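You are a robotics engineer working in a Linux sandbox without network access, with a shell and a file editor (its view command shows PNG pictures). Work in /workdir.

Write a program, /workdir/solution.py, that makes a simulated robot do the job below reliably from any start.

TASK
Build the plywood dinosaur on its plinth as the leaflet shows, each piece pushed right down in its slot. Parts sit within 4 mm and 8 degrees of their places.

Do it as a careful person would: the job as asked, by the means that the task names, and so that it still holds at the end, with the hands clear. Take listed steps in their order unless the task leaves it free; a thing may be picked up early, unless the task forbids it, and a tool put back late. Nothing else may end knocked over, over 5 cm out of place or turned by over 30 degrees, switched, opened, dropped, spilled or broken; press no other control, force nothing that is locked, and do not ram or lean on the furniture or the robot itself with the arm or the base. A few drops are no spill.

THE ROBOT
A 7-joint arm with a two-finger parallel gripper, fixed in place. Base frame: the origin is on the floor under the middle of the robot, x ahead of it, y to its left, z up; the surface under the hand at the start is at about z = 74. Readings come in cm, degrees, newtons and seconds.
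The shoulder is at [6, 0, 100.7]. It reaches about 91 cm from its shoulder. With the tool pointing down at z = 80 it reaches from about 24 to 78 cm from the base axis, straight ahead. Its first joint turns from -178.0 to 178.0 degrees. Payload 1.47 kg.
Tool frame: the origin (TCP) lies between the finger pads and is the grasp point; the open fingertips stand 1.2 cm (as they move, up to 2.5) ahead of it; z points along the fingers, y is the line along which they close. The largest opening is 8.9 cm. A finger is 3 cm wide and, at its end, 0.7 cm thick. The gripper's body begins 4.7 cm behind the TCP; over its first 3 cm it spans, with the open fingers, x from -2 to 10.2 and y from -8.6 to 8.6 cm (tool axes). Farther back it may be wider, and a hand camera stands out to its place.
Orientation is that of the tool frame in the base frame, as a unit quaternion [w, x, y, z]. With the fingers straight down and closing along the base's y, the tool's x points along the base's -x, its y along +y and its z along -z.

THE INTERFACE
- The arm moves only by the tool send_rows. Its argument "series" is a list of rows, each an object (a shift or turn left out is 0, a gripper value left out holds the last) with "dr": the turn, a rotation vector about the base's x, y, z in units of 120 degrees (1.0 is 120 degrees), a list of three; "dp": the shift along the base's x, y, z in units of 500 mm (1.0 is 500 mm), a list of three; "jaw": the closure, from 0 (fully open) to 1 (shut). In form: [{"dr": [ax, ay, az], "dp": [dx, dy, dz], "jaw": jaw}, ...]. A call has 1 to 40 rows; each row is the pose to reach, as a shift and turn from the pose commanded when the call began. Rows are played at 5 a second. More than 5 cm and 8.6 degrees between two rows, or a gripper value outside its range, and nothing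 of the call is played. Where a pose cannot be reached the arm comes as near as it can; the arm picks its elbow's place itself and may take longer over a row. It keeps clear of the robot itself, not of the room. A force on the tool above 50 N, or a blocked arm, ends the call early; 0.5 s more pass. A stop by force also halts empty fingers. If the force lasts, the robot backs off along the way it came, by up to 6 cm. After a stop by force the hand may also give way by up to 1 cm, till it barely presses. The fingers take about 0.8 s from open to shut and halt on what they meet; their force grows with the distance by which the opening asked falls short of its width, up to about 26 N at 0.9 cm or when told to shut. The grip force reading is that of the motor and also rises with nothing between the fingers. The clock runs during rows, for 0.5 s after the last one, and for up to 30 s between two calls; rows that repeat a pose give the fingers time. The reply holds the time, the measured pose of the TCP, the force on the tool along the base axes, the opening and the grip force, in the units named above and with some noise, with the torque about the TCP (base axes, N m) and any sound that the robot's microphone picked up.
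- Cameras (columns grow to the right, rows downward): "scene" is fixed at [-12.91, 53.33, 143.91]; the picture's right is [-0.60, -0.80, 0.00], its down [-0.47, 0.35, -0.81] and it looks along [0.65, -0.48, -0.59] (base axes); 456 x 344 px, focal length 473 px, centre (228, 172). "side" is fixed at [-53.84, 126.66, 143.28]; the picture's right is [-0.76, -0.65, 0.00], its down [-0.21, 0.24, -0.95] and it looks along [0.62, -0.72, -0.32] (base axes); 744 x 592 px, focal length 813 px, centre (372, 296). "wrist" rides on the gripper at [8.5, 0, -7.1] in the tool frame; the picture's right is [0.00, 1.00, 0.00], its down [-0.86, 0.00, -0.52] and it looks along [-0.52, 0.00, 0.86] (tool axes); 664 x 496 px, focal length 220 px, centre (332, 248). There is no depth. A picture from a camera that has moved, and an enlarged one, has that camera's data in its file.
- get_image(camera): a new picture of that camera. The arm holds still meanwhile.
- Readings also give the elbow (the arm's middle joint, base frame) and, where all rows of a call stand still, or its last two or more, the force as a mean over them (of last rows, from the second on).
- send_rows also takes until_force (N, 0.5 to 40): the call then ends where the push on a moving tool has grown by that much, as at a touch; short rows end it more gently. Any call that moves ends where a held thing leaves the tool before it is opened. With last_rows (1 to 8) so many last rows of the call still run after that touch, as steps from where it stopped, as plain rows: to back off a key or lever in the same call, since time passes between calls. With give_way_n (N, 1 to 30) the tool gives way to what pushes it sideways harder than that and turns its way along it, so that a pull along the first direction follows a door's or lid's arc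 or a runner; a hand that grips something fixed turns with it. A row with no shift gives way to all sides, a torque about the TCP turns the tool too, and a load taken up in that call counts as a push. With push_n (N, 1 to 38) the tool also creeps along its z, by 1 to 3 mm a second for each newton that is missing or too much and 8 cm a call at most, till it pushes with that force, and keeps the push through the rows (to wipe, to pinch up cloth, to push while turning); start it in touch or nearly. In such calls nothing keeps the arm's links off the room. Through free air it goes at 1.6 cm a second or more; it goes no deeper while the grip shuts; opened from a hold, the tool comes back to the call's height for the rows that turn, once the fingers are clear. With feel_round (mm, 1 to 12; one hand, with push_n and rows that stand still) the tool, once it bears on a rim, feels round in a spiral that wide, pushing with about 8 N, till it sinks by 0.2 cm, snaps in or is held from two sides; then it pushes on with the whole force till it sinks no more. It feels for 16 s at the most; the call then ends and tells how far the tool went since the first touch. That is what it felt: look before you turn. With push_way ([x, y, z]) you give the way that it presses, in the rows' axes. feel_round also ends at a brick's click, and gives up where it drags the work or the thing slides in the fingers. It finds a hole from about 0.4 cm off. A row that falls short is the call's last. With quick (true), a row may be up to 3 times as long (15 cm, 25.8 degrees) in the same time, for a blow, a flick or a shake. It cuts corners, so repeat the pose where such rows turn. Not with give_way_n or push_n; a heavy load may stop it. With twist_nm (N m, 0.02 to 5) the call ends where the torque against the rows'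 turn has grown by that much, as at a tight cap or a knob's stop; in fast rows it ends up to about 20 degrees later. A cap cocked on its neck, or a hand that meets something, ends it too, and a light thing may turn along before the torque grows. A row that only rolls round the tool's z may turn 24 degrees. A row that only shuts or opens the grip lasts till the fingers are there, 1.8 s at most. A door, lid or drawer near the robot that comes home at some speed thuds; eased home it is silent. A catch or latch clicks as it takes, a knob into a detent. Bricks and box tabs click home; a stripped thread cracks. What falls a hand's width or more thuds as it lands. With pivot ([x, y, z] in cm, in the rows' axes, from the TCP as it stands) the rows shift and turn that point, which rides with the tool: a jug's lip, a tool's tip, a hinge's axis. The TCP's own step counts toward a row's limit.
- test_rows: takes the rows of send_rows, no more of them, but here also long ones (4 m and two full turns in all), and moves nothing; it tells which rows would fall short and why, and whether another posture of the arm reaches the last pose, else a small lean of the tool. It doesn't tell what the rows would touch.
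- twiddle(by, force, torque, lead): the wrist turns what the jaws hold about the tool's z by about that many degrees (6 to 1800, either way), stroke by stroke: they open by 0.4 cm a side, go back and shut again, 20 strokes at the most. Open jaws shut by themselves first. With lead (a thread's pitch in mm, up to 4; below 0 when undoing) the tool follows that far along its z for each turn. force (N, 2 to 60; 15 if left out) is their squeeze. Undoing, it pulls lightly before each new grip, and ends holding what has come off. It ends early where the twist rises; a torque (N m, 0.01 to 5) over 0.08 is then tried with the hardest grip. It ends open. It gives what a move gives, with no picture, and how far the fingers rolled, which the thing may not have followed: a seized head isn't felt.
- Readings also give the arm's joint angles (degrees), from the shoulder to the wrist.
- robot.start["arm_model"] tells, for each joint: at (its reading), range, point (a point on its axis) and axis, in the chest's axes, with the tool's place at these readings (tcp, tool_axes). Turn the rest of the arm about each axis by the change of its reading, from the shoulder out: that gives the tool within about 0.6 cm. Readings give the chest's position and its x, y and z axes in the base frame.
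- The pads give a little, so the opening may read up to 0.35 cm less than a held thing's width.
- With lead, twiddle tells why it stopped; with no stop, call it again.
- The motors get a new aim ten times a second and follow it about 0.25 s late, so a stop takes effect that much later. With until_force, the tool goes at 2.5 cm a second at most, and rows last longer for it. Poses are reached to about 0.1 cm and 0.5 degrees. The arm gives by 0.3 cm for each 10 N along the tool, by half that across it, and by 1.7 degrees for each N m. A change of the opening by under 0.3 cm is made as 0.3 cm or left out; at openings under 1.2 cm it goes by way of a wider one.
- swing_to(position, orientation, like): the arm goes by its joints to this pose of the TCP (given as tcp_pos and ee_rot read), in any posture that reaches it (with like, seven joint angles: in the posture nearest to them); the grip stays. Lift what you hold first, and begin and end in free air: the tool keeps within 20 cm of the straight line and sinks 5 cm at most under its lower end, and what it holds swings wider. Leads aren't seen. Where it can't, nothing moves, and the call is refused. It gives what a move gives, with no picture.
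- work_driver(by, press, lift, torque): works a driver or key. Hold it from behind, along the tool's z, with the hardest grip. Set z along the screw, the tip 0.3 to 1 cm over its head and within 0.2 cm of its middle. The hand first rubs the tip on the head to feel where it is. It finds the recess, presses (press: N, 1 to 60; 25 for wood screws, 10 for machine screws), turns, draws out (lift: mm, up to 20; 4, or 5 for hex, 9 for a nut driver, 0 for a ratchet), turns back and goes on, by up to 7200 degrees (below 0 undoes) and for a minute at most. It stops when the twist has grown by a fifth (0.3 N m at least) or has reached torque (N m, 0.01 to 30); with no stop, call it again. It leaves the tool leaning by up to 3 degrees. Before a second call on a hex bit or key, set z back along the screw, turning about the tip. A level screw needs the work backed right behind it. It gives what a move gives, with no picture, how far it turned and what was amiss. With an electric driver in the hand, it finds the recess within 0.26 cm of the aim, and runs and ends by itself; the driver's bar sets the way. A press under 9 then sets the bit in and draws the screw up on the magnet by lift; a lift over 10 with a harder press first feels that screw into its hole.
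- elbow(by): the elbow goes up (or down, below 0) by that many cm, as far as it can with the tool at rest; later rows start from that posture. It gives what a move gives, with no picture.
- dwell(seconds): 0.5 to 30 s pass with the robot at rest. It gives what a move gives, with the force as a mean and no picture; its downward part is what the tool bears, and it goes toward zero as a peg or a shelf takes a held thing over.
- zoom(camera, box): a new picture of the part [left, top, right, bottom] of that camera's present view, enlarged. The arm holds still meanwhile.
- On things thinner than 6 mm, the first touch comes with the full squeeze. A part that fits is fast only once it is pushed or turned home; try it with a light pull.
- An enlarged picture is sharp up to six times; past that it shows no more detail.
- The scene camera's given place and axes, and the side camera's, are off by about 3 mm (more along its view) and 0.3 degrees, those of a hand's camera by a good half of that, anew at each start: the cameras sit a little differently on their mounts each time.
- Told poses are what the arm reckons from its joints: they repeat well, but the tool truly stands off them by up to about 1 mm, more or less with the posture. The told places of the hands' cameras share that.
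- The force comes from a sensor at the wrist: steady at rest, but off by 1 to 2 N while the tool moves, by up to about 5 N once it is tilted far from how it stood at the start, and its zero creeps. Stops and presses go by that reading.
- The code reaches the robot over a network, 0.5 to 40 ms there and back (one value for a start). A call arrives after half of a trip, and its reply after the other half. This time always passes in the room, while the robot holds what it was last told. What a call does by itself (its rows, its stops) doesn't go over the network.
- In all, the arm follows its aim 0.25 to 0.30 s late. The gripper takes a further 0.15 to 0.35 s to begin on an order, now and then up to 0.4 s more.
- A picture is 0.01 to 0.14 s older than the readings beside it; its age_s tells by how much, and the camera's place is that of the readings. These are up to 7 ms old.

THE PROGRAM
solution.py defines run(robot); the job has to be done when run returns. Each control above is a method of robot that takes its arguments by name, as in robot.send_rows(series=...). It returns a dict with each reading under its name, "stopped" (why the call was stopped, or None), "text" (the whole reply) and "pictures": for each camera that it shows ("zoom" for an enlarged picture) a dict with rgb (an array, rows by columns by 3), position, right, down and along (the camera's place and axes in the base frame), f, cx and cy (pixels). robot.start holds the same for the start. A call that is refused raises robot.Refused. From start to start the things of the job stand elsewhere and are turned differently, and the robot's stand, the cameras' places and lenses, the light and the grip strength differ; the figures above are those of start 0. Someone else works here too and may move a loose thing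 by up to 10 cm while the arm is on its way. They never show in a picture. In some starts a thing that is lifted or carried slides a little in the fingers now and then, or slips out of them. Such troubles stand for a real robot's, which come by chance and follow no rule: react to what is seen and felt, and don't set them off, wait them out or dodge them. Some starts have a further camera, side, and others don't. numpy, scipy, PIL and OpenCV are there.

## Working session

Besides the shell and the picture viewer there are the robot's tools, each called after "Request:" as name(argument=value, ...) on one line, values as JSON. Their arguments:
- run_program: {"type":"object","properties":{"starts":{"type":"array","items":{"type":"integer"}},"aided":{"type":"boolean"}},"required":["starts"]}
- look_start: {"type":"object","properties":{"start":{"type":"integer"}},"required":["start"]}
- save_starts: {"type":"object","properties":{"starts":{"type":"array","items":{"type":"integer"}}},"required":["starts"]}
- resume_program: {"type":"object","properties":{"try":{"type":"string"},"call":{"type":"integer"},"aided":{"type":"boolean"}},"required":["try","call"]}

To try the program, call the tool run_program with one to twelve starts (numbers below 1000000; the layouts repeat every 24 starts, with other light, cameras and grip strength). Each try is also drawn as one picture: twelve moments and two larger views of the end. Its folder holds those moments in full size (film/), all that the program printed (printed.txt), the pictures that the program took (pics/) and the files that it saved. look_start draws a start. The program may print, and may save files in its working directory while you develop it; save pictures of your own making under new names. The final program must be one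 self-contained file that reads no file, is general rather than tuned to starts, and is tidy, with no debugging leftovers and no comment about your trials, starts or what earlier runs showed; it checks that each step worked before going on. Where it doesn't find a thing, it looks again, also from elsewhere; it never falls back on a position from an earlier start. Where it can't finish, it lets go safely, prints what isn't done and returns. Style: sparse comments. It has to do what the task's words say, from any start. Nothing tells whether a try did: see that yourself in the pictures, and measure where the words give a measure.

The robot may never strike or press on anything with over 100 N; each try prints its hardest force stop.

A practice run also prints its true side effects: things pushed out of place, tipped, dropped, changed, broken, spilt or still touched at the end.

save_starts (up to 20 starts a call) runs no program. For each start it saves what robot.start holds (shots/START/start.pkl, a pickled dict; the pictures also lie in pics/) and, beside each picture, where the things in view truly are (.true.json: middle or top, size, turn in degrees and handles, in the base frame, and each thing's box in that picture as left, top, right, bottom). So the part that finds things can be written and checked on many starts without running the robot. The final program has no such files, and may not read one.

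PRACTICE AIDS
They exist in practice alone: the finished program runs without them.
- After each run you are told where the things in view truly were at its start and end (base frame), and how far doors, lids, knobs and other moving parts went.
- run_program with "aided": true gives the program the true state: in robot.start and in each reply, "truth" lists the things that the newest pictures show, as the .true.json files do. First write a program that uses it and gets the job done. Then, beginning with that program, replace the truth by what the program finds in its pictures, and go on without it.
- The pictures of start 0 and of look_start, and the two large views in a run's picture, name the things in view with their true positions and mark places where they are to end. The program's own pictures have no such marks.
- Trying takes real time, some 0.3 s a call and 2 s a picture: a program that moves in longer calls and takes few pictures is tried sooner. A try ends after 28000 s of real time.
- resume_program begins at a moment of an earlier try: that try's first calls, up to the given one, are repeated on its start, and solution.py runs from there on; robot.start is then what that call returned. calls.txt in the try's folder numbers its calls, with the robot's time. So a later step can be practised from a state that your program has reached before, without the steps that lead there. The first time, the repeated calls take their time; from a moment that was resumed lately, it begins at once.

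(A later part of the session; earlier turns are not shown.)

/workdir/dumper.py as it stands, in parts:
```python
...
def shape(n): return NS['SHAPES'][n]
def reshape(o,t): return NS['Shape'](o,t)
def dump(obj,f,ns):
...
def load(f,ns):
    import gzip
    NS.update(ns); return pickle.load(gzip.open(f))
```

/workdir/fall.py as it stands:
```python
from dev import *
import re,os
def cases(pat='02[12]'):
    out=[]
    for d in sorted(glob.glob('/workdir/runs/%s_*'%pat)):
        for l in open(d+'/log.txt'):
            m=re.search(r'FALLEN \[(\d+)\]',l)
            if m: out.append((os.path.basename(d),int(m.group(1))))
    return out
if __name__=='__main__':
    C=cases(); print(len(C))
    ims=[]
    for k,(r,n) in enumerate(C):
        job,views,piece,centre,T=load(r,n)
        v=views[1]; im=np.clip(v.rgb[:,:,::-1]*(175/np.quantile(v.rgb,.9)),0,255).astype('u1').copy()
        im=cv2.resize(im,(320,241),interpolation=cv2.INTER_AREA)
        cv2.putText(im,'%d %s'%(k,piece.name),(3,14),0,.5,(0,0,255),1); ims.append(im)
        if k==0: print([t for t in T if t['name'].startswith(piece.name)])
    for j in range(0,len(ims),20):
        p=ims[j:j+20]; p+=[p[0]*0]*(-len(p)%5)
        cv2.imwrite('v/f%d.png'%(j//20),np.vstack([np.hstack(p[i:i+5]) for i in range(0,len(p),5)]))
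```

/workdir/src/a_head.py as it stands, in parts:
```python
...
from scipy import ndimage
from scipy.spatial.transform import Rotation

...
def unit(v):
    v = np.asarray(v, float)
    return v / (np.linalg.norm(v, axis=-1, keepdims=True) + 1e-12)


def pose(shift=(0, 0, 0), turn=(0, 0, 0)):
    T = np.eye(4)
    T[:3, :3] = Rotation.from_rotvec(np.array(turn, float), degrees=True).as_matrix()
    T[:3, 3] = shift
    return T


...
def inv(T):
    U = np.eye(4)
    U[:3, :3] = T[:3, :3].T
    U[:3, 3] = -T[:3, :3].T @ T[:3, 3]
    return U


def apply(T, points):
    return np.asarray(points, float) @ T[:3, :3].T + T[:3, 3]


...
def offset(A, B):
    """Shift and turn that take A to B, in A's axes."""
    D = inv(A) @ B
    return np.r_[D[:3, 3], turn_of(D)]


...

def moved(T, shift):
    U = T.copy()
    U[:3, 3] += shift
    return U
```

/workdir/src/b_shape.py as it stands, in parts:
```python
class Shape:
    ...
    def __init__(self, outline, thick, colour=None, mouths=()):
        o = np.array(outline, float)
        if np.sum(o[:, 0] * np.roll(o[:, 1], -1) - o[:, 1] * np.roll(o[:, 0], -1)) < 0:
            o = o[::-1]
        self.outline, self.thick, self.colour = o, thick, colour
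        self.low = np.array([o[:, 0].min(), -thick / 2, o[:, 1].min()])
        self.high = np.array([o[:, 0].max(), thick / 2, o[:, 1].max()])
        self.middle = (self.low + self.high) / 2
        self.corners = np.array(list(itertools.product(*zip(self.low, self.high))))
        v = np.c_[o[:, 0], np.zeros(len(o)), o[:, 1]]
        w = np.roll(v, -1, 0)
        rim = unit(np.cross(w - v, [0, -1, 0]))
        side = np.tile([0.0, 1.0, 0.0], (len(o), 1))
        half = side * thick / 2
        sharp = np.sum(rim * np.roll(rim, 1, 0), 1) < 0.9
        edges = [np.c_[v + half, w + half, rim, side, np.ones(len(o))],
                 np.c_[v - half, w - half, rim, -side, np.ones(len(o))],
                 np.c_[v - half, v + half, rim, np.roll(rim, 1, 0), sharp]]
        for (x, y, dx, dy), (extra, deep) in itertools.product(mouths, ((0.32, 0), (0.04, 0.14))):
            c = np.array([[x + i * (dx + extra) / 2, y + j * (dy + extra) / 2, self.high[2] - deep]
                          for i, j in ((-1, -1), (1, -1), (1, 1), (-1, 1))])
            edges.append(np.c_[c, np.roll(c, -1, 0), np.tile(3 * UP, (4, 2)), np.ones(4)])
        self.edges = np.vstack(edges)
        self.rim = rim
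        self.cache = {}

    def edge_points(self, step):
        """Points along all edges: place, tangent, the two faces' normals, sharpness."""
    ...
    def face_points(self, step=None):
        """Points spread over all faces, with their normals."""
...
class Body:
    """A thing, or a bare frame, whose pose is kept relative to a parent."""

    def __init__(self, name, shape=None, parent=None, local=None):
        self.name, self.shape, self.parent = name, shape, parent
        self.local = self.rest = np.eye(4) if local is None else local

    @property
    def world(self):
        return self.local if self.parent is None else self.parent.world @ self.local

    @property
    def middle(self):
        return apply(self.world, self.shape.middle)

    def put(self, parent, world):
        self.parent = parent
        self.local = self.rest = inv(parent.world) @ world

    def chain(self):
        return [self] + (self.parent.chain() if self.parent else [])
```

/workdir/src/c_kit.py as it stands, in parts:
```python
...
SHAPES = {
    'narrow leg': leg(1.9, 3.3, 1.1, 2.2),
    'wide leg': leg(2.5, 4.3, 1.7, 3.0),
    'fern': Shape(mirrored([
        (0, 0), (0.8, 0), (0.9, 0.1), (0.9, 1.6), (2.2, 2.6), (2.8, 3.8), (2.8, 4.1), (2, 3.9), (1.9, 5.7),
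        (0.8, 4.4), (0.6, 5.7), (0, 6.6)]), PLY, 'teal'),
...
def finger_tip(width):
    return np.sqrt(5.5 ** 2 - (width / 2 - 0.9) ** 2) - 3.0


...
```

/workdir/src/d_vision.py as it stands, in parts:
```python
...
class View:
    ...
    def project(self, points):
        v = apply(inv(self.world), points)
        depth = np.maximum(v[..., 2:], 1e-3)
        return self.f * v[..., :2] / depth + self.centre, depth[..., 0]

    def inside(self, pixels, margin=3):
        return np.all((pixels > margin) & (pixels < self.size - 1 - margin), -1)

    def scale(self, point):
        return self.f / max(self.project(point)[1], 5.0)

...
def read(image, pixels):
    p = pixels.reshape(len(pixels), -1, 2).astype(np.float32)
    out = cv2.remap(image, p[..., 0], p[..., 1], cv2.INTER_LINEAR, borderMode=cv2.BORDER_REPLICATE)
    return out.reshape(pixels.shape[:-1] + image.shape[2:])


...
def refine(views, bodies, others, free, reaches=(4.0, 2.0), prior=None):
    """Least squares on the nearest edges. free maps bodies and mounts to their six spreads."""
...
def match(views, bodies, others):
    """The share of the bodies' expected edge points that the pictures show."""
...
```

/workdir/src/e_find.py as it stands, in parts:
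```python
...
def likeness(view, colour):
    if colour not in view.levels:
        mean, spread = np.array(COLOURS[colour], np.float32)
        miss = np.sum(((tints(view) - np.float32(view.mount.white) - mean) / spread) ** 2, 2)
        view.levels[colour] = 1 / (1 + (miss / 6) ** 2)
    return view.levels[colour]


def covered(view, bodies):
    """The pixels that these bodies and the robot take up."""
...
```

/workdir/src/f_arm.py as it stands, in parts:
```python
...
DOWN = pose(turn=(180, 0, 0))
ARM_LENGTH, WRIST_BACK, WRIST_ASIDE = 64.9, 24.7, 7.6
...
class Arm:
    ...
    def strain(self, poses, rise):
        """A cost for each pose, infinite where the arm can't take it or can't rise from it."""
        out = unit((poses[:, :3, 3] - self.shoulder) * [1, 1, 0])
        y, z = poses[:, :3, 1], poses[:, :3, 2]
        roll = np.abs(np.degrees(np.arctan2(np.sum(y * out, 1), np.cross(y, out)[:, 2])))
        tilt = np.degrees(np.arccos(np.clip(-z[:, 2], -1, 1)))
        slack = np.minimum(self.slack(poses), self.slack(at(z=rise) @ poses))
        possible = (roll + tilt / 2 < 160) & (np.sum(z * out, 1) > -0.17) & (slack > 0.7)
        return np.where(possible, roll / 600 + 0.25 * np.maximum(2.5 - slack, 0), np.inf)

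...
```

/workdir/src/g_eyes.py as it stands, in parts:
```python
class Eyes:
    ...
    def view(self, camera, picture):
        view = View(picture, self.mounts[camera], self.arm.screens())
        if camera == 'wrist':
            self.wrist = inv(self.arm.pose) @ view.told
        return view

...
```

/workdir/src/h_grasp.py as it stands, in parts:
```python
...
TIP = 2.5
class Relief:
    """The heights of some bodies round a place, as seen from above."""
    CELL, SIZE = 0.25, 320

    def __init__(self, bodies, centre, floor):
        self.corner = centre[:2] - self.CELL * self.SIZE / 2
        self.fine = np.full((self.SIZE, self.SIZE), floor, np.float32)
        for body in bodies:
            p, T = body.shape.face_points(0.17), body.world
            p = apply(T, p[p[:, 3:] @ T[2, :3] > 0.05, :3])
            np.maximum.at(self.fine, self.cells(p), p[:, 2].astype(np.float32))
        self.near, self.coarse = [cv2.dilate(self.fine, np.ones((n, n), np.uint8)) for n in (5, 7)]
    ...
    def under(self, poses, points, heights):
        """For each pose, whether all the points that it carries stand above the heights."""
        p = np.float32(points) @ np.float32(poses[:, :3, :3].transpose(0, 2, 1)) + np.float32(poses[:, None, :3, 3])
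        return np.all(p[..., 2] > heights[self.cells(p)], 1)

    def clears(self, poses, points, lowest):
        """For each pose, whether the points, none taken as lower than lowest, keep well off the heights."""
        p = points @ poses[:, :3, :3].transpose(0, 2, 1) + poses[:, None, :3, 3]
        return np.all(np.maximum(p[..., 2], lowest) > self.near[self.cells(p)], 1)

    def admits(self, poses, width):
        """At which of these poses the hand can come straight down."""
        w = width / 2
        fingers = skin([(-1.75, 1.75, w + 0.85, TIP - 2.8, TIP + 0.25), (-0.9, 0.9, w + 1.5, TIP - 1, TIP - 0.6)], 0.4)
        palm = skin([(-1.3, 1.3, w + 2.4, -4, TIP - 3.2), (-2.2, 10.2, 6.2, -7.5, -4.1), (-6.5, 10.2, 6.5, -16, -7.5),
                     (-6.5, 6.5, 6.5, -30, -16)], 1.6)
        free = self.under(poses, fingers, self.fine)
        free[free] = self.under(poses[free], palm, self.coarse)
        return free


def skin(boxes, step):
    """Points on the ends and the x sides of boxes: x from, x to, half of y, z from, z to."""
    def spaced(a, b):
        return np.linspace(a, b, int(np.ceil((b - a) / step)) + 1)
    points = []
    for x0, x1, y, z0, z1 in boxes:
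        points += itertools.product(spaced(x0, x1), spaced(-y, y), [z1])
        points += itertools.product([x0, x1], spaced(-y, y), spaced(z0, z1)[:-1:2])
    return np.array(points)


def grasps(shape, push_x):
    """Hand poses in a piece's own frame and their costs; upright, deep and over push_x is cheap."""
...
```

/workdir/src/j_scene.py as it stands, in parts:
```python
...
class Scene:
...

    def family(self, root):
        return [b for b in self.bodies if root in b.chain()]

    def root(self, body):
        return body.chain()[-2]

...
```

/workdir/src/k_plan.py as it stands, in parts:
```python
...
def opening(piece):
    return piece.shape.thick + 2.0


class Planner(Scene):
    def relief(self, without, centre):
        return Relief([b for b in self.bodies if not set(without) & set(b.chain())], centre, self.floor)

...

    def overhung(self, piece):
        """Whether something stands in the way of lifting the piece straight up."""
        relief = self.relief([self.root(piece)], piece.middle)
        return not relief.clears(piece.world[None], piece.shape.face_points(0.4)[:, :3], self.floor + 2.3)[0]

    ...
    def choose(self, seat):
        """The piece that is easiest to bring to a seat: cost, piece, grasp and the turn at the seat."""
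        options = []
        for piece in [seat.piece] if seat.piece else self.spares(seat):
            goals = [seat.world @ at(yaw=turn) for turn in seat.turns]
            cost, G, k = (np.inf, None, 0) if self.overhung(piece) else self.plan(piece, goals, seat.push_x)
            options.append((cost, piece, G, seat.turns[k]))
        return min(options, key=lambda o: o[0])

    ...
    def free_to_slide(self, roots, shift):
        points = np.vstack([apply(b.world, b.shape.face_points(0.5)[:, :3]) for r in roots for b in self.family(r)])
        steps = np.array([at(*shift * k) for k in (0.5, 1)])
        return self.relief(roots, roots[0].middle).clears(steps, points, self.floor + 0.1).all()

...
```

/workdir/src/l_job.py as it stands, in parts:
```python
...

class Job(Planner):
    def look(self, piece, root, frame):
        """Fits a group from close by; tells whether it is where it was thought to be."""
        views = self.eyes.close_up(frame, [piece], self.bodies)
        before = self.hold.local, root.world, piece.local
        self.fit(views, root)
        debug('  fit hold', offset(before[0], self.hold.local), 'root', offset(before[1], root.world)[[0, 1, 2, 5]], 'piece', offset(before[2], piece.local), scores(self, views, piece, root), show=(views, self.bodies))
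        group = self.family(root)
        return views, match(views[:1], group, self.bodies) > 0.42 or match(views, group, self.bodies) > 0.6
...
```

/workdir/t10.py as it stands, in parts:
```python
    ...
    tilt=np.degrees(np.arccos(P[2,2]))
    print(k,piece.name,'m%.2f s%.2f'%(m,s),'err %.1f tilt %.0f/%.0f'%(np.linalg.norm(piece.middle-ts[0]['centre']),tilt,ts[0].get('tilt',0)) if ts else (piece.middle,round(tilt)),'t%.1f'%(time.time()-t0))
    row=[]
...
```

View /workdir/v/h0.png

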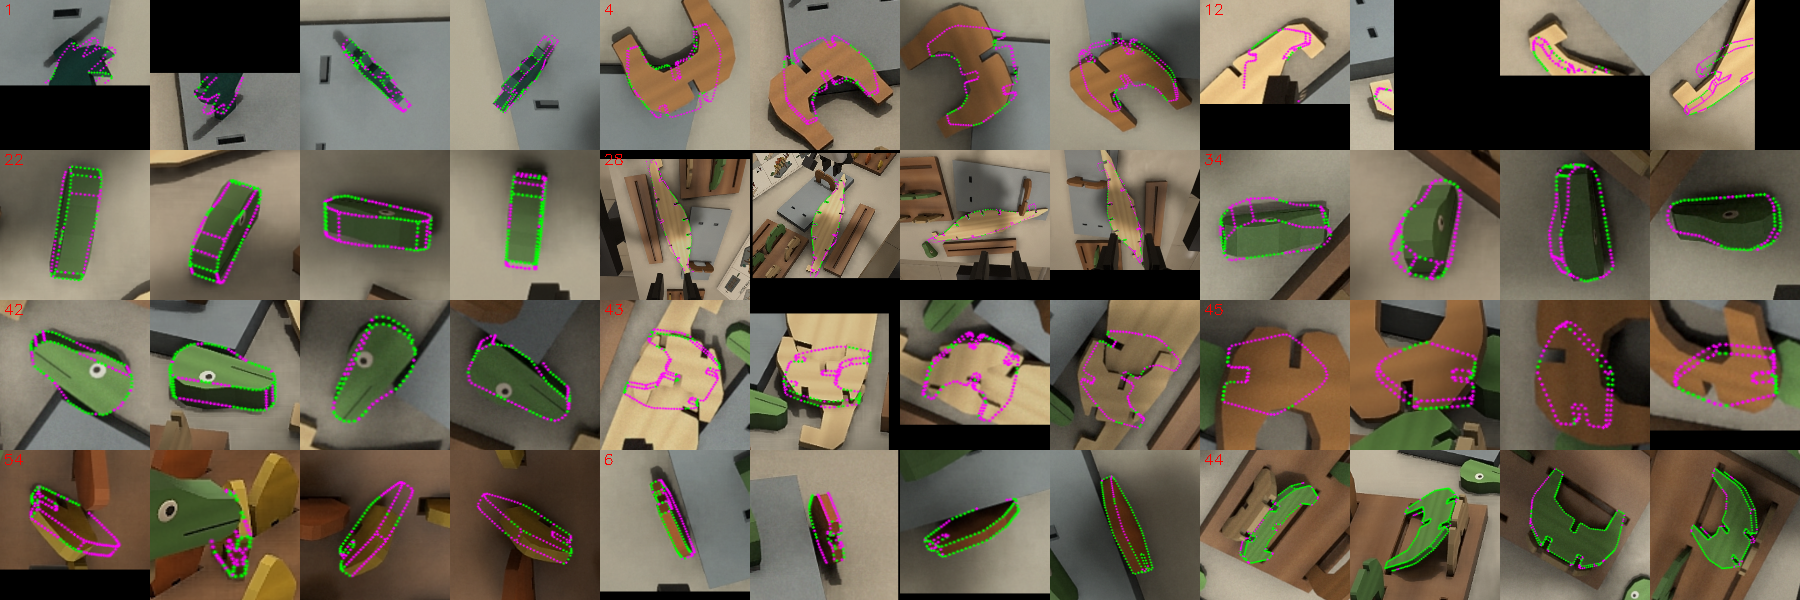

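```bash
cd /workdir; cat > src/ea_hunt.py <<'E'
# ---------------------------------------------------------------- finding a piece that lies anyhow

class Evidence:
    """What a picture says for a thing of some colour being at a point, given the things that are known."""

    def __init__(self, view, colour, bodies, centre):
        self.view = view
        known = likeness(view, 'table')
        for other in {b.shape.colour for b in bodies}:
            mask = covered(view, [b for b in bodies if b.shape.colour == other])
            known = np.maximum(known, likeness(view, other) * cv2.dilate(mask, np.ones((5, 5), np.uint8)))
        odds = np.log((likeness(view, colour) + 0.06) / (known + 0.12))
        odds[likeness(view, colour) * known > 0.2] *= 0.3
        self.odds = np.float32(odds * (1 - covered(view, [])))
        self.cell = int(np.ceil(0.3 * view.scale(centre)))
        pixels, depth = view.project(np.vstack([apply(b.world, b.shape.face_points(0.17)[:, :3]) for b in bodies]))
        seen = view.inside(pixels, 0)
        self.depth = np.full(view.size // self.cell + 1, np.inf)
        np.minimum.at(self.depth, tuple((pixels[seen] // self.cell).astype(int).T), depth[seen])

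    def at(self, points):
        pixels, depth = self.view.project(points)
        seen = self.view.inside(pixels, 0)
        x, y = np.moveaxis(np.where(seen[..., None], pixels + 0.5, 0).astype(int), -1, 0)
        return self.odds[y, x] * (seen & (depth < self.depth[x // self.cell, y // self.cell] + 0.9))


class Hunt:
    """A search for a loose piece above the table at centre. Poses are those of the piece's middle."""

    def __init__(self, views, shape, others, centre):
        self.views, self.shape, self.others, self.centre = views, shape, others, centre
        self.evidence = [Evidence(v, shape.colour, others, centre) for v in views]
        self.size = np.linalg.norm(shape.high - shape.low)
        self.rng = np.random.default_rng(0)
        self.points = self.rng.permutation(shape.face_points())[:220] - np.r_[shape.middle, 0, 0, 0]

    def support(self, poses, count=None):
        p, R, places = self.points[:count], poses[:, :3, :3], poses[:, :3, 3]
        points = p[:, :3] @ R.transpose(0, 2, 1) + places[:, None]
        total = -6 * np.maximum(self.centre[2] - points[..., 2], 0).mean(1)
        for e in self.evidence:
            toward = unit(np.einsum('nij,ni->nj', R, e.view.world[:3, 3] - places))
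            total += np.mean(np.maximum(toward @ p[:, 3:].T, 0) * e.at(points), 1)
        return total / len(self.evidence)

    def peaks(self, span):
        """Places where at least two pictures show the piece's colour."""
        cell = 0.8 if span > 15 else 0.5
        flat = np.arange(-span, span, cell)
        grid = self.centre + np.stack(np.meshgrid(flat, flat, np.arange(0.4, 19, cell), indexing='ij'), -1)
        votes = np.sort([e.at(grid) for e in self.evidence], 0)
        votes = np.maximum(votes[:-1].sum(0) + np.minimum(votes[-1], 0.5) - 0.5, 0)
        votes = ndimage.gaussian_filter(votes, np.array([1, 1, 0.5]) * min(self.size / 4, 5) / cell, mode='nearest')
        for _ in range(3):
            peak = grid[np.unravel_index(np.argmax(votes), votes.shape)]
            votes[np.linalg.norm(grid - peak, axis=-1) < 0.6 * self.size] = 0
            yield peak

    def scatter(self, place, n=3000):
        """Poses round a place: lying, leaning and upright."""
        angles = self.rng.uniform([0, -90, 0], [360, 90, 360], (n, 3))
        angles[:n // 3, 1] = self.rng.choice([-90, 90], n // 3)
        angles[-n // 5:, 1:] = 0
        poses = np.tile(np.eye(4), (n, 1, 1))
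        poses[:, :3, :3] = Rotation.from_euler('ZXY', angles, degrees=True).as_matrix()
        poses[:, :3, 3] = place + self.rng.normal(0, self.size / 16, (n, 3))
        return poses

    def climb(self, poses, keeps, reaches, count=None):
        """Moves each pose uphill by random steps, and drops the worst as it goes."""
        scores = self.support(poses, count)
        levers = (self.shape.high - self.shape.low)[[2, 0, 0]] / 3.5
        for keep, reach in zip(keeps, reaches * min(self.size, 20)):
            poses = np.repeat(poses[np.argsort(-scores)[:keep]], 8, 0)
            step = self.rng.normal(0, reach, (len(poses), 6)) * (self.rng.random((len(poses), 6)) < 0.6)
            step[::8] = 0
            poses[:, :3, :3] = poses[:, :3, :3] @ Rotation.from_rotvec(step[:, 3:] / levers).as_matrix()
            poses[:, :3, 3] += step[:, :3]
            scores = self.support(poses, count).reshape(-1, 8)
            poses, scores = poses[np.argmax(scores, 1) + np.arange(0, len(poses), 8)], scores.max(1)
        return poses[np.argsort(-scores)]

    def polish(self, T):
        """Fits a pose to the edges: its merit, its share of matching edges, and the pose."""
        node = Body('middle', local=T)
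        piece = Body('loose', self.shape, node, at(*-self.shape.middle))
        refine(self.views, [piece], self.others + [piece], {node: (0.5, 0.5, 0.5, 8, 8, 8)}, (8, 5, 3, 2))
        share = match(self.views, [piece], self.others + [piece])
        return share + np.clip(self.support(node.local[None])[0], -1, 0.6), share, node.local

    def best(self, span):
        poses = np.vstack([self.climb(self.scatter(p), np.geomspace(120, 16, 14).astype(int),
                                      np.geomspace(0.12, 0.04, 14), 90) for p in self.peaks(span)])
        flips = [pose(turn=t) for t in 180 * np.eye(3)]
        poses = np.vstack([poses] + [poses[np.argsort(-self.support(poses))[:4]] @ F for F in flips])
        poses = self.climb(poses, [60] * 8 + [30] * 12, np.geomspace(0.07, 0.012, 20))
        distinct = []
        for T in poses:
            twins = [T] + [T @ flips[2]] * self.shape.symmetric
            if all(np.linalg.norm(offset(U, V) * [8, 8, 8, 1, 1, 1]) > 22 for U in distinct for V in twins):
                distinct.append(T)
        merit, share, T = max((self.polish(T) for T in distinct[:8]), key=lambda f: f[0])
        return merit, share, T @ at(*-self.shape.middle)


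E
python3 - <<'E'
s=open('src/b_shape.py').read()
s=s.replace("""        self.corners = np.array(list(itertools.product(*zip(self.low, self.high))))
""","""        self.corners = np.array(list(itertools.product(*zip(self.low, self.high))))
        self.symmetric = bool(abs(self.middle[0]) < 0.01)
""")
open('src/b_shape.py','w').write(s)
s=open('t10.py').read()
a=s.index("    F=hunt"); b=s.index("    tilt=")
s=s[:a]+"    s,m,P=Hunt(views,piece.shape,job.bodies,centre).best(26); piece.parent=None; piece.local=P\n"+s[b:]
s=s.replace("    print(k,piece.name,","    if len(ks)<20 or m<.58 or (ts and (np.linalg.norm(piece.middle-ts[0]['centre'])>.3 or abs(tilt-ts[0].get('tilt',0))>4)): print(k,piece.name,")
open('t10.py','w').write(s)
E
time python3 t10.py
```

```text
4 small rib m0.21 s0.33 err 17.2 tilt 73/30 t2.7
6 orange plate m0.54 s0.78 err 0.1 tilt 108/109 t2.5
12 small rib m0.21 s0.30 err 28.3 tilt 98/90 t2.9
43 small rib m0.21 s0.56 err 1.5 tilt 92/95 t2.6
45 yellow plate m0.22 s0.67 err 13.1 tilt 92/90 t2.4
50 orange plate m0.30 s0.57 err 0.5 tilt 81/70 t2.7
54 yellow plate m0.24 s0.52 err 0.9 tilt 81/0 t2.9
real	2m39.367s
user	3m36.519s
sys	0m1.251s
```

```bash
cd /workdir; cp -r src src_old_022; python3 - <<'E'
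import re
def sub(f,a,b,c=1):
    s=open('src/'+f).read(); assert a in s,(f,a); open('src/'+f,'w').write(s.replace(a,b) if c==0 else s.replace(a,b,c))
sub('a_head.py',"from scipy.spatial.transform","from scipy.spatial import ConvexHull\nfrom scipy.spatial.transform")
sub('a_head.py','''def moved(T, shift):
    U = T.copy()
    U[:3, 3] += shift
    return U
''','''def moved(T, shift):
    U = T.copy()
    U[..., :3, 3] += shift
    return U


def cheapest(costs, test):
    """The index of the lowest cost that passes the test, which takes many indices at once, or None."""
    order = np.argsort(costs, axis=None)[:np.isfinite(costs).sum()]
    for part in np.split(order, [40, 200, *range(600, len(order), 600)]):
        index = np.unravel_index(part, costs.shape)
        passed = test(*index)
        if passed.any():
            return tuple(i[passed][0] for i in index)
''')
# arm: only the arm's own limits
sub('f_arm.py','''        possible = (roll + tilt / 2 < 160) & (np.sum(z * out, 1) > -0.17) & (slack > 0.7)
''','''        wrist = np.linalg.norm((poses[:, :3, 3] - WRIST_BACK * z - self.shoulder)[:, :2], axis=1)
        possible = (roll + tilt / 2 < 160) & (slack > 0.7) & (wrist > 19)
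''')
# relief
sub('h_grasp.py','''    """The heights of some bodies round a place, as seen from above."""
    CELL, SIZE = 0.25, 320
''','''    """The heights of some bodies round a place, as seen from above."""
    CELL, SIZE = 0.25, 560
''')
s=open('src/h_grasp.py').read()
a=s.index("    def admits"); b=s.index("def skin")
s=s[:a]+'''    def admits(self, poses, width, tip=TIP, hollow=False):
        """At which of these poses the hand can come straight down; hollow leaves out what is between the fingers."""
        w = width / 2
        fingers = skin([(-1.75, 1.75, w + 0.85, tip - 2.8, tip + 0.25), (-0.9, 0.9, w + 1.5, tip - 1, tip - 0.6)], 0.4)
        palm = skin([(-1.3, 1.3, w + 2.4, -4, tip - 3.2), (-2.2, 2.2, max(6.2, w + 4.3), -7.5, -4.1),
                     (2.2, 10.2, 4.6, -7.5, -4.1), (-6.5, 10.2, 6.5, -16, -7.5), (-6.5, 6.5, 6.5, -30, -16)], 1.6)
        free = self.under(poses, fingers[np.abs(fingers[:, 1]) >= hollow * (w - 0.2)], self.fine)
        free[free] = self.under(poses[free], palm, self.coarse)
        return free


'''+s[b:]
s+='''def strips(shape):
    """Finger-wide strips over a piece, all ways round. Each gives a frame with z along the strip, and in
    that frame the piece's face points, their centre, and the points and normals of the rim within the strip."""
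    face = shape.face_points(0.2)
    face = face[face[:, 4] > 0.5, :3] * [1, 0, 1]
    rim = shape.edge_points(0.09)
    rim = rim[rim[:, 10] > 0.5]
    for tilt, aside in itertools.product(range(-180, 180, 10), np.arange(-9, 9.1, 0.5)):
        S = pose(face.mean(0), (0, tilt, 0)) @ DOWN @ at(aside)
        p, r = apply(inv(S), face), apply(inv(S), rim[:, :3])
        inside = np.abs(r[:, 0]) < 1.6
        if np.any(np.abs(p[:, 0]) < 0.6):
            yield S, p, r[inside], rim[inside, 6:9] @ S[:3, :3]


class Pinch:
    """A grasp by the faces, from any side. The pad meets the rim at near, the piece ends at far (along the tool)."""

    def __init__(self, G, near, centre, far, cost, contact):
        self.G, self.near, self.centre, self.far, self.cost, self.contact = G, near, centre, far, cost, contact

    def cost_at(self, seat):
        tilt = np.degrees(np.arccos(np.clip(-self.G[2, 2], -1, 1)))
        return tilt / 12 + 0.7 * abs(self.contact[0] - seat.push_x) if tilt < 62 else np.inf


def pinches(shape):
    if 'pinches' not in shape.cache:
        found = []
        for (S, p, rim, _), deep in itertools.product(strips(shape), (1.35, 2.3)):
            end = rim[:, 2].min() + deep
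            held = p[(np.abs(p[:, 0]) < 1.6) & (p[:, 2] < end)]
            area, centre = 0.04 * len(held), p.mean(0)
            if area > 1.0 and p[:, 2].min() > end - TIP - 4:
                cost = 4 / area + 0.5 * abs(centre[0]) + 0.5 * abs(held[:, 0].mean())
                found += [Pinch(S @ at(z=end - TIP, yaw=side), TIP - deep, centre[2] - end + TIP,
                                p[:, 2].max() - end + TIP, cost, apply(S, held.mean(0))) for side in (0, 180)]
        shape.cache['pinches'] = found
    return shape.cache['pinches']


def clasps(shape):
    """Grasps by the rim, from over the face at +y and from over the other: cost, width and the hand's pose."""
    if 'clasps' not in shape.cache:
        found = []
        for S, p, rim, normals in strips(shape):
            z = np.sort(np.r_[p[np.abs(p[:, 0]) < 1.9, 2], rim[:, 2]])
            cuts = np.flatnonzero(np.diff(z) > 2.2)
            for low, high in itertools.product(z[np.r_[0, cuts + 1]], z[np.r_[cuts, -1]]):
                within = (rim[:, 2] >= low) & (rim[:, 2] <= high)
                if not 1 < high - low < 8.15 or not within.any():
                    continue
                ends = rim[within, 2].min(), rim[within, 2].max()
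                touch = [within & (np.abs(rim[:, 2] - e) < 0.06) for e in ends]
                a, b = [rim[t, 0] for t in touch]
                skew = np.arctan2(max(0, a.min() - b.max(), b.min() - a.max()), ends[1] - ends[0])
                slant = max(np.arcsin(np.abs(normals[t, 0]).min()) * (np.abs(rim[t, 0]).max() > 1.5) for t in touch)
                lever = np.linalg.norm(p.mean(0) - [(a.mean() + b.mean()) / 2, 0, sum(ends) / 2])
                if max(skew, slant) < np.radians(25) and ends[1] - ends[0] > 1:
                    cost = np.degrees(skew + slant) / 8 + lever / 2 + 0.5 / (0.4 + max(np.ptp(a), np.ptp(b)))
                    reach = finger_tip(ends[1] - ends[0]) - shape.thick / 2
                    found.append((cost, ends[1] - ends[0],
                                  [S @ pose((0, 0, sum(ends) / 2), (turn, 0, 0)) @ at(z=-reach) for turn in (-90, 90)]))
        shape.cache['clasps'] = tuple(np.array(part) for part in zip(*found))
    return shape.cache['clasps']


'''
open('src/h_grasp.py','w').write(s)
E
cat > x.py <<'E'
from dev import *
import time
ims=[]
for n in ['wide leg','narrow leg','fern','head','small rib','large rib','yellow plate','orange plate','tail spikes','backbone']:
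    sh=SHAPES[n]; t=time.time(); P=pinches(sh); t1=time.time(); c,w,G=clasps(sh); print(n,len(P),len(c),'%.1f %.1f'%(t1-t,time.time()-t1),np.sort(c)[[0,len(c)//4,-1]],G[0,0,:3,2],G[0,1,:3,2])
    k=22 if n!='backbone' else 22; W=300 if n!='backbone' else 1200
    im=np.full((300,W,3),255,'u1'); f=lambda p:np.round(np.c_[W/2+k*(p[:,0]-sh.middle[0]),150-k*(p[:,2]-sh.middle[2])]).astype(np.int32)
    cv2.polylines(im,[f(np.c_[sh.outline[:,0],sh.outline[:,0]*0,sh.outline[:,1]])],True,(0,0,0),2)
    for i in np.argsort(-c):
        col=(0,int(max(0,255-c[i]*40)),int(min(255,c[i]*40)))
        for s in(-1,1): cv2.polylines(im,[f(apply(G[i,0],[[-1.6,s*w[i]/2,0],[1.6,s*w[i]/2,0]]))],False,col,1)
    ims.append(im)
cv2.imwrite('v/a.png',np.vstack([np.hstack(ims[:5]),np.hstack(ims[5:9]+[ims[0]*0]),np.hstack([ims[9],ims[0]*0])]))
E
python3 x.py
```

```text
wide leg 2630 142 0.2 0.2 [1.72 2.73 9.03] [ 0. -1.  0.] [0. 1. 0.]
narrow leg 2428 264 0.2 0.2 [0.32 2.14 7.84] [ 0. -1.  0.] [0. 1. 0.]
fern 1704 326 0.1 0.1 [0.29 1.45 6.06] [ 0. -1.  0.] [0. 1. 0.]
head 1740 244 0.1 0.1 [0.45 1.85 6.48] [ 0. -1.  0.] [0. 1. 0.]
small rib 2240 262 0.2 0.1 [0.9  1.43 8.25] [ 0. -1.  0.] [0. 1. 0.]
large rib 2536 126 0.2 0.2 [0.76 3.79 8.03] [ 0. -1.  0.] [0. 1. 0.]
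yellow plate 1382 264 0.1 0.1 [0.26 1.   4.66] [ 0. -1.  0.] [0. 1. 0.]
orange plate 1624 282 0.1 0.1 [0.27 0.93 4.94] [ 0. -1.  0.] [0. 1. 0.]
tail spikes 1628 262 0.1 0.1 [1.32 2.3  6.1 ] [ 0. -1.  0.] [0. 1. 0.]
backbone 2288 64 0.6 0.3 [ 4.93  5.78 14.16] [ 0. -1.  0.] [0. 1. 0.]
```

View /workdir/v/a.png

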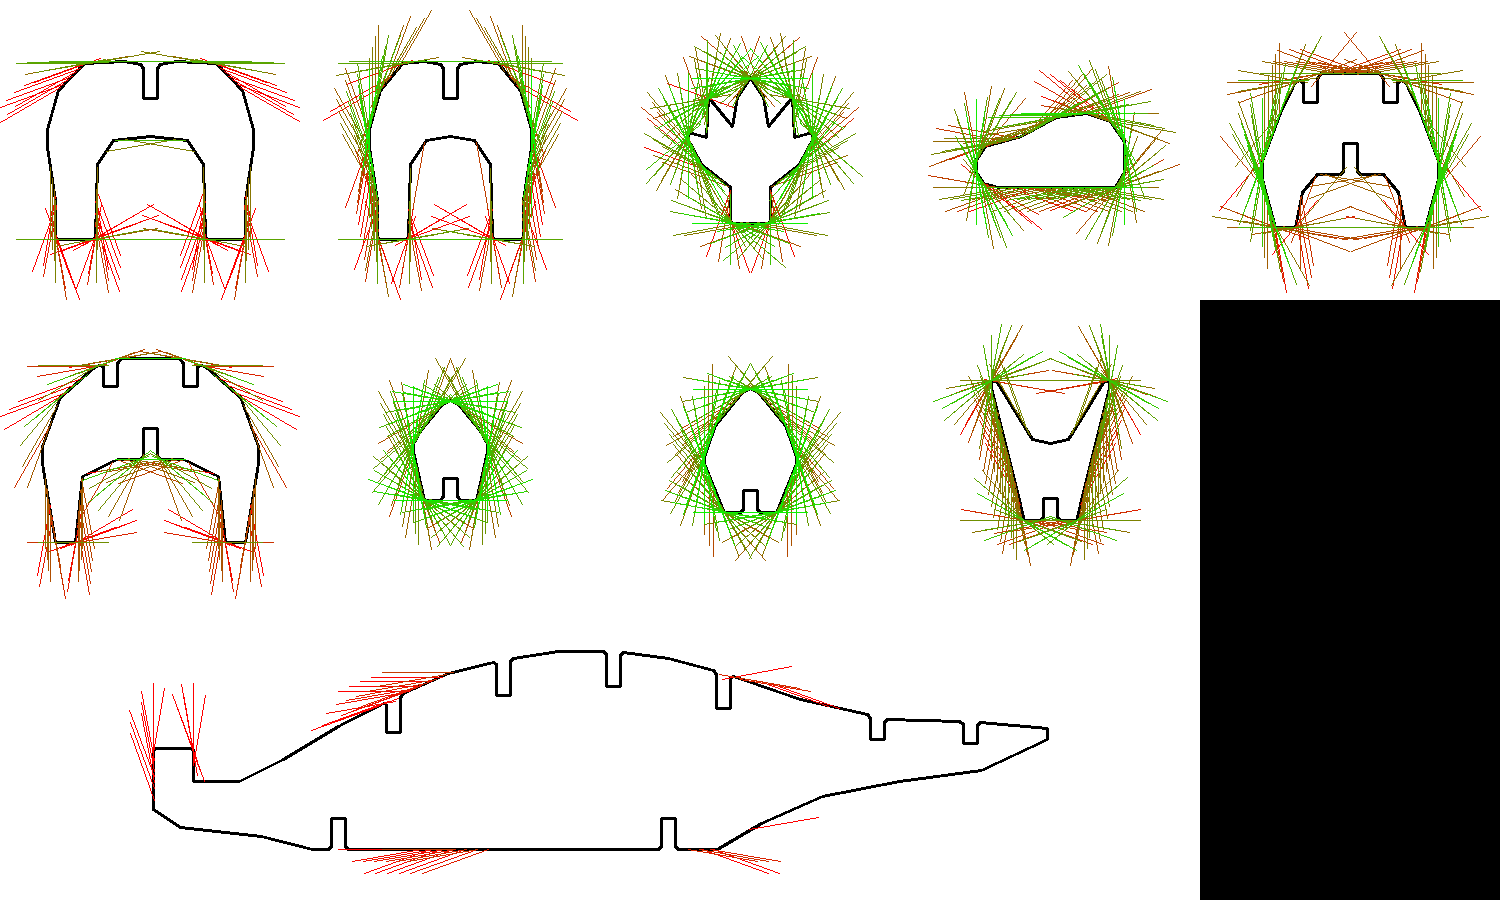

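```bash
cd /workdir; python3 - <<'E'
def sub(f,a,b,c=1):
    s=open('src/'+f).read(); assert a in s,(f,a); open('src/'+f,'w').write(s.replace(a,b) if c==0 else s.replace(a,b,c))
sub('h_grasp.py',"cost = np.degrees(skew + slant) / 8 + lever / 2 + 0.5 / (0.4 + max(np.ptp(a), np.ptp(b)))",
 "cost = np.degrees(skew + slant) / 8 + lever / 2 + 1 / (0.4 + max(np.ptp(a), np.ptp(b))) + max(high - low - 7, 0)")
sub('b_shape.py','''    def put(self, parent, world):''','''    @property
    def loose(self):
        return self.parent.name == 'loose'

    def put(self, parent, world):''')
s=open('src/k_plan.py').read()
a=s.index("    def relief"); b=s.index("    def overhung")
s=s[:a]+'''    def relief(self, without):
        return Relief([b for b in self.bodies if not set(without) & set(b.chain())], self.bodies[0].middle, self.floor)

    def strain(self, poses, rise, inward=False):
        """The arm's strain; infinite, too, where the wrist would leave the kit's space, which is known to be free."""
        shoulder, z = self.arm.shoulder[:2], poses[:, :2, 2]
        wrist = poses[:, :2, 3] - WRIST_BACK * z
        free = np.all(wrist @ self.yard[:, :2].T + self.yard[:, 2] < 5, 1)
        near = np.linalg.norm(wrist - shoulder, axis=1) < np.linalg.norm(self.bodies[0].middle[:2] - shoulder) + 9
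        free &= (np.sum(z * unit(poses[:, :2, 3] - shoulder), 1) > -0.17) | (near & inward)
        return np.where(free, self.arm.strain(poses, rise), np.inf)

    def plan(self, piece, goals, push_x=0.0, moving=None):
        """The cheapest grasp that suits the piece's place and one of the goals: cost, grasp, goal's number."""
        costs, poses = grasps(piece.shape, push_x)
        costs = costs + self.strain(piece.world @ poses, 9.5) / 2
        totals = np.array([costs + self.strain(T @ poses, 7) for T in goals])
        here = Relief([b for b in self.bodies if b is not piece], piece.middle, self.floor)
        there = self.relief([moving or piece])

        def test(k, i):
            free = here.admits(piece.world @ poses[i], opening(piece))
            free[free] = there.admits(np.array(goals)[k[free]] @ poses[i[free]], piece.shape.thick + 1.2)
            return free

        best = cheapest(totals, test)
        return (totals[best], poses[best[1]], best[0]) if best else (np.inf, None, 0)

'''+s[b:]
s=s.replace("self.relief([self.root(piece)], piece.middle)","self.relief([self.root(piece)])").replace("self.relief(roots, roots[0].middle)","self.relief(roots)")
s=s.replace("(np.inf, None, 0) if self.overhung(piece) else","(np.inf, None, 0) if piece.loose or self.overhung(piece) else")
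open('src/k_plan.py','w').write(s)
sub('j_scene.py','''    def family(self, root):''','''    @property
    def yard(self):
        """The sides of the convex patch that the robot and the kit's bases span."""
        corners = [apply(b.world, b.shape.corners)[:, :2] for b in self.bases()]
        return ConvexHull(np.vstack(corners + [self.arm.shoulder[:2]])).equations

    def bases(self):
        return [b for b in self.bodies if b.shape.colour in ('blue', 'rack')]

    def family(self, root):''')
E
cat > src/ka_rescue.py <<'E'
# ---------------------------------------------------------------- plans for a piece that has fallen

def about(point, turn):
    return pose(point, turn) @ pose(-np.array(point))


class Scoop:
    """A pinch for which the lower finger first slips under the piece's edge and tips it up by an angle.
    All poses are the hand's, in the frame that it would have if it simply gripped the piece where it lies."""

    def __init__(self, pinch, angle, side, thick):
        self.pinch, self.angle = pinch, angle
        deep, a = TIP - pinch.near, np.radians(angle)
        self.width = thick / np.cos(a) + deep * np.tan(a) + (0.9 if angle else 1.6)
        drop = 0.9 * (self.width - thick) / 2 if angle else 0
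        turn = (side * angle, 0, 0)
        self.under = about((0, -side * thick / 2, pinch.near), turn) @ at(y=side * drop)
        self.ready = at(z=-deep * np.cos(a) - 0.6) @ self.under
        self.raised = about((0, -side * thick / 2, pinch.far), turn)


class Rescuer(Planner):
    def seatable(self, piece, seat):
        """For each pinch, the cost of seating the piece with it, and the turn at the seat."""
        options = pinches(piece.shape)
        poses = np.array([p.G for p in options])
        costs = np.array([p.cost_at(seat) for p in options]) + [
            self.strain(seat.world @ at(yaw=turn) @ poses, 7) for turn in seat.turns]
        there = self.relief([piece])
        for cost, turn in zip(costs, seat.turns):
            i = np.flatnonzero(np.isfinite(cost))
            cost[i[~there.admits(seat.world @ at(yaw=turn) @ poses[i] @ at(z=0.3), piece.shape.thick + 1.2)]] = np.inf
        return costs.min(0), np.array(seat.turns)[costs.argmin(0)]

    def scoopable(self, relief, scoop, frames):
        """The strain of a scoop at each of the frames, infinite where the hand has no room."""
        stages = [frames @ S for S in (scoop.under, scoop.ready, scoop.raised)]
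        strain = self.strain(stages[0], 12, True) + np.where(stages[0][:, 2, 2] < -0.55, 0, np.inf)
        for poses in stages:
            i = np.flatnonzero(np.isfinite(strain))
            strain[i[~relief.admits(poses[i], scoop.width, TIP - 0.15, True)]] = np.inf
        return strain

    def best_scoop(self, piece, costs):
        """The best way to get the piece between the pads from where it lies: cost, scoop, the pinch's number."""
        options, relief = pinches(piece.shape), self.relief([piece])
        frames = piece.world @ np.array([p.G for p in options])
        slope = np.degrees(np.arcsin(np.abs(frames[:, 2, 1]).clip(0, 1)))
        angles = np.array([0, 15, 25, 35, 45, 52])[:, None]
        steep = -frames[:, 2, 2] * np.cos(np.radians(angles)) + np.abs(frames[:, 2, 1]) * np.sin(np.radians(angles))
        totals = costs + [p.cost + p.penalty for p in options] + angles / 30 + 3 * (1 - steep)
        totals[(steep < 0.55) | ((angles > 0) & (slope < 40))] = np.inf
        for k, i in zip(*np.unravel_index(np.argsort(totals, axis=None)[:1500], totals.shape)):
            scoop = Scoop(options[i], angles[k, 0], np.sign(frames[i, 2, 1]), piece.shape.thick)
            if np.isfinite(totals[k, i]) and np.isfinite(self.scoopable(relief, scoop, frames[i:i + 1])[0]):
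                return totals[k, i], scoop, i
        return np.inf, None, 0

    def berths(self, piece, pinch, side, relief):
        """Places where the piece can lie on a base with the pinch's edge sticking out, ready to be scooped:
        cost, base and the piece's pose. side tells which finger is the upper one."""
        shape, found = piece.shape, []
        jut = min(pinch.centre - pinch.near - 0.6, 3.4)
        lying = pose((0, 0, shape.thick / 2), (0, 90, 0)) @ at(z=-jut - pinch.near, yaw=side * 90)
        points = apply(inv(pinch.G), shape.face_points(0.3)[:, :3] * [1, 0, 1])
        for base, quarter in itertools.product(self.bases() if jut > 1.15 else [], range(4)):
            depth, length = base.shape.high[:2][::(-1) ** quarter]
            edge = base.world @ at(z=base.shape.high[2], yaw=90 * quarter) @ at(-depth)
            along = np.arange(-(length // 1) + 1, length // 1)
            frames = np.array([edge @ at(y=y) @ lying for y in along])
            strain = self.scoopable(relief, Scoop(pinch, 45, side, shape.thick), frames)
            for y, F, cost in zip(along, frames, strain):
                p = apply(at(y=y) @ lying, points)
                borne = p[(p[:, 0] > 0) & (p[:, 0] < 2 * depth) & (np.abs(p[:, 1]) < length), :2]
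                if np.isfinite(cost) and len(borne) > 9 and relief.clears(F[None], points, self.floor)[0]:
                    hull = cv2.convexHull(np.float32(borne))
                    margin = cv2.pointPolygonTest(hull, tuple(p.mean(0)[:2]), True)
                    if margin > 0.3 and borne[:, 0].max() > p[:, 0].max() - 0.7:
                        lean = F[:3, 2] @ unit((F[:3, 3] - self.arm.shoulder) * [1, 1, 0])
                        found.append((cost - 0.5 * lean + 0.3 / margin + 0.03 * abs(y), base, F @ inv(pinch.G)))
        return found

    def best_clasp(self, piece, costs):
        """The best way to carry a lying piece by its rim to a berth: cost, width, grasp, base, the piece's pose."""
        relief, options = self.relief([piece]), pinches(piece.shape)
        up = np.sign(piece.world[2, 1])
        clasp_costs, widths, poses = clasps(piece.shape)
        poses = poses[:, int(up < 0)]
        hands = piece.world @ poses
        clasp_costs = clasp_costs + self.clasp_penalty + self.strain(hands, 12, True) + np.where(hands[:, 2, 2] < -0.6, 0, np.inf)

        def room(hand, width):
            return relief.admits(np.array([hand, hand @ at(z=-2.5)]), min(width + 1.4, 8.9), finger_tip(width) - 0.5, True).all()

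        usable = [i for i in np.argsort(clasp_costs) if np.isfinite(clasp_costs[i]) and room(hands[i], widths[i])]
        costs = costs + [p.cost for p in options]
        berths = []
        for k in np.argsort(costs)[:24 * bool(usable)]:
            if np.isfinite(costs[k]) and options[k].near > 1:
                side = up * np.sign(options[k].G[1, 1])
                berths += [(costs[k] + c, base, T) for c, base, T in self.berths(piece, options[k], side, relief)]
        if not berths:
            return np.inf,
        berths = sorted(berths, key=lambda b: b[0])[:150]
        totals = np.array([cost + clasp_costs[usable] + self.strain(T @ poses[usable], 10) for cost, _, T in berths])
        for k, j in zip(*np.unravel_index(np.argsort(totals, axis=None)[:2500], totals.shape)):
            i, (_, base, T) = usable[j], berths[k]
            if np.isfinite(totals[k, j]) and room(T @ poses[i], widths[i]):
                return totals[k, j], widths[i], poses[i], base, T
        return np.inf,


E
python3 - <<'E'
s=open('/workdir/src/ka_rescue.py').read()
s=s.replace("p.cost + p.penalty","p.cost").replace(" + self.clasp_penalty","")
open('/workdir/src/ka_rescue.py','w').write(s)
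s=open('/workdir/src/l_job.py').read()
s=s.replace("class Job(Planner)","class Job(Rescuer)")
open('/workdir/src/l_job.py','w').write(s)
s=open('/workdir/t10.py').read()
s=s.replace("    tilt=","    FOUND[k]=(P,m)\n    tilt=").replace("ims=[]\n","ims=[]; FOUND={}\n",1)+"if len(ks)>50: pickle.dump(FOUND,open('v/found.pk','wb'))\n"
open('/workdir/t10.py','w').write(s)
E
python3 t10.py | tail -9
cat > t11.py <<'E'
from fall import *
import time
C=cases(); F=pickle.load(open('v/found.pk','rb')); ks=[int(a) for a in sys.argv[1:]] or range(len(C))
def setup(k):
    job,views,piece,centre,T=load(*C[k]); P,m=F[k]
    piece.parent=Body('loose',None,job.table,inv(job.table.world)@P@at(*piece.shape.middle)); piece.local=at(*-piece.shape.middle); job.bodies.append(piece)
    seat=[s for s in job.seats if s.piece is None][0]
    return job,piece,seat,m
if __name__=='__main__':
  for k in ks:
    job,piece,seat,m=setup(k)
    if m<.5: continue
    t=time.time(); costs,turns=job.seatable(piece,seat)
    c,sc,i=job.best_scoop(piece,costs); out='slope %2.0f over %d'%(90-np.degrees(np.arcsin(abs(piece.world[2,1]))),job.overhung(piece))
    if sc: out+=' SCOOP %.1f angle %d deep %.1f'%(c,sc.angle,TIP-sc.pinch.near)
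    r=job.best_clasp(piece,costs)
    if np.isfinite(r[0]): out+=' CLASP %.1f w%.1f %s'%(r[0],r[1],r[3].name)
    if not sc and not np.isfinite(r[0]):
        c,sc,i=job.best_scoop(piece,costs*0==1)
        out+=' ANY %.1f'%c
    print(k,piece.name,out,'t%.1f'%(time.time()-t))
E
python3 t11.py
```

```text
4 small rib m0.21 s0.33 err 17.2 tilt 73/30 t2.5
6 orange plate m0.54 s0.78 err 0.1 tilt 108/109 t2.4
12 small rib m0.21 s0.30 err 28.3 tilt 98/90 t2.7
43 small rib m0.21 s0.56 err 1.5 tilt 92/95 t2.0
45 yellow plate m0.22 s0.67 err 13.1 tilt 92/90 t2.0
50 orange plate m0.30 s0.57 err 0.5 tilt 81/70 t2.3
54 yellow plate m0.24 s0.52 err 0.9 tilt 81/0 t2.7
0 wide leg slope 16 over 0 SCOOP 10.1 angle 52 deep 1.4 CLASP 3.9 w3.6 plinth t3.2
1 fern slope 90 over 0 SCOOP 1.2 angle 0 deep 2.3 t0.3
2 backbone slope 76 over 0 SCOOP 2.1 angle 0 deep 2.3 t1.0
3 head slope 90 over 0 SCOOP 1.2 angle 0 deep 2.3 t0.3
5 yellow plate slope  1 over 1 CLASP 2.9 w4.5 plinth t2.9
6 orange plate slope 90 over 0 SCOOP 10.1 angle 0 deep 2.3 t0.4
7 tail spikes slope 19 over 0 CLASP 6.7 w6.7 plinth t1.1
8 wide leg slope  0 over 0 CLASP 4.0 w3.6 plinth t2.8
9 fern slope  0 over 0 ANY inf t4.9
10 backbone slope 16 over 0 CLASP 10.9 w7.0 plinth t3.1
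11 head slope 90 over 0 SCOOP 1.2 angle 0 deep 2.3 t0.0
13 large rib slope 90 over 0 SCOOP 0.6 angle 0 deep 2.3 t0.4
14 yellow plate slope  2 over 0 CLASP 3.0 w3.4 plinth t2.6
15 orange plate slope  2 over 0 CLASP 2.7 w4.1 plinth t3.1
16 tail spikes slope 90 over 0 ANY 0.9 t0.3
17 yellow plate slope 90 over 0 SCOOP 3.0 angle 0 deep 1.4 t0.1
18 orange plate slope 90 over 0 ANY inf t1.4
19 tail spikes slope  1 over 1 CLASP 8.8 w3.6 backbone rack t2.1
20 narrow leg slope 16 over 0 CLASP 5.9 w8.0 plate rack t2.2
21 backbone slope 18 over 0 CLASP 11.2 w7.0 backbone rack t2.9
22 head slope 90 over 0 SCOOP 1.2 angle 0 deep 2.3 t0.0
23 large rib slope 90 over 0 SCOOP 0.7 angle 0 deep 2.3 t0.1
24 yellow plate slope  0 over 0 CLASP 3.0 w4.5 backbone rack t3.0
25 orange plate slope  1 over 0 CLASP 2.8 w5.6 plate rack t2.9
26 tail spikes slope  1 over 1 ANY inf t4.6
27 narrow leg slope 64 over 1 SCOOP 1.7 angle 0 deep 1.4 t0.1
28 backbone slope  8 over 1 CLASP 9.9 w8.0 backbone rack t2.9
29 head slope 90 over 0 SCOOP 1.2 angle 0 deep 2.3 t0.0
30 yellow plate slope 90 over 0 SCOOP 1.0 angle 0 deep 2.3 t0.0
31 orange plate slope 90 over 0 ANY 0.6 t0.2
32 tail spikes slope 18 over 0 CLASP 7.1 w5.4 plinth t1.9
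33 backbone slope  7 over 0 CLASP 8.7 w8.0 backbone rack t3.0
34 head slope 90 over 0 SCOOP 1.2 angle 0 deep 2.3 t0.0
35 small rib slope  0 over 1 CLASP 3.7 w6.7 backbone rack t3.2
36 large rib slope  1 over 0 CLASP 3.1 w4.5 backbone rack t2.9
37 yellow plate slope 90 over 0 SCOOP 1.0 angle 0 deep 2.3 t0.0
38 orange plate slope  4 over 1 CLASP 2.8 w4.1 backbone rack t3.1
39 wide leg slope 90 over 0 SCOOP 2.0 angle 0 deep 2.3 t0.1
40 narrow leg slope 90 over 0 SCOOP 0.7 angle 0 deep 2.3 t0.1
41 backbone slope 14 over 1 CLASP 11.7 w7.0 backbone rack t3.0
42 head slope  0 over 0 CLASP 2.8 w6.7 plinth t2.0
44 large rib slope 38 over 1 ANY 3.4 t6.2
46 orange plate slope 90 over 0 SCOOP 0.7 angle 0 deep 2.3 t0.0
47 small rib slope 20 over 0 ANY inf t5.3
48 large rib slope 16 over 1 ANY inf t5.5
49 yellow plate slope 90 over 0 SCOOP 3.2 angle 0 deep 2.3 t0.1
51 tail spikes slope  2 over 0 CLASP 7.5 w5.4 plinth t1.7
52 small rib slope 90 over 0 ANY 0.7 t0.2
53 large rib slope 17 over 1 CLASP 7.7 w4.5 backbone rack t2.8
55 orange plate slope 89 over 1 ANY inf t1.3
56 tail spikes slope 90 over 0 SCOOP 3.4 angle 0 deep 2.3 t0.0/workdir/t11.py:19: RuntimeWarning: invalid value encountered in multiply
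  c,sc,i=job.best_scoop(piece,costs*0==1)
```

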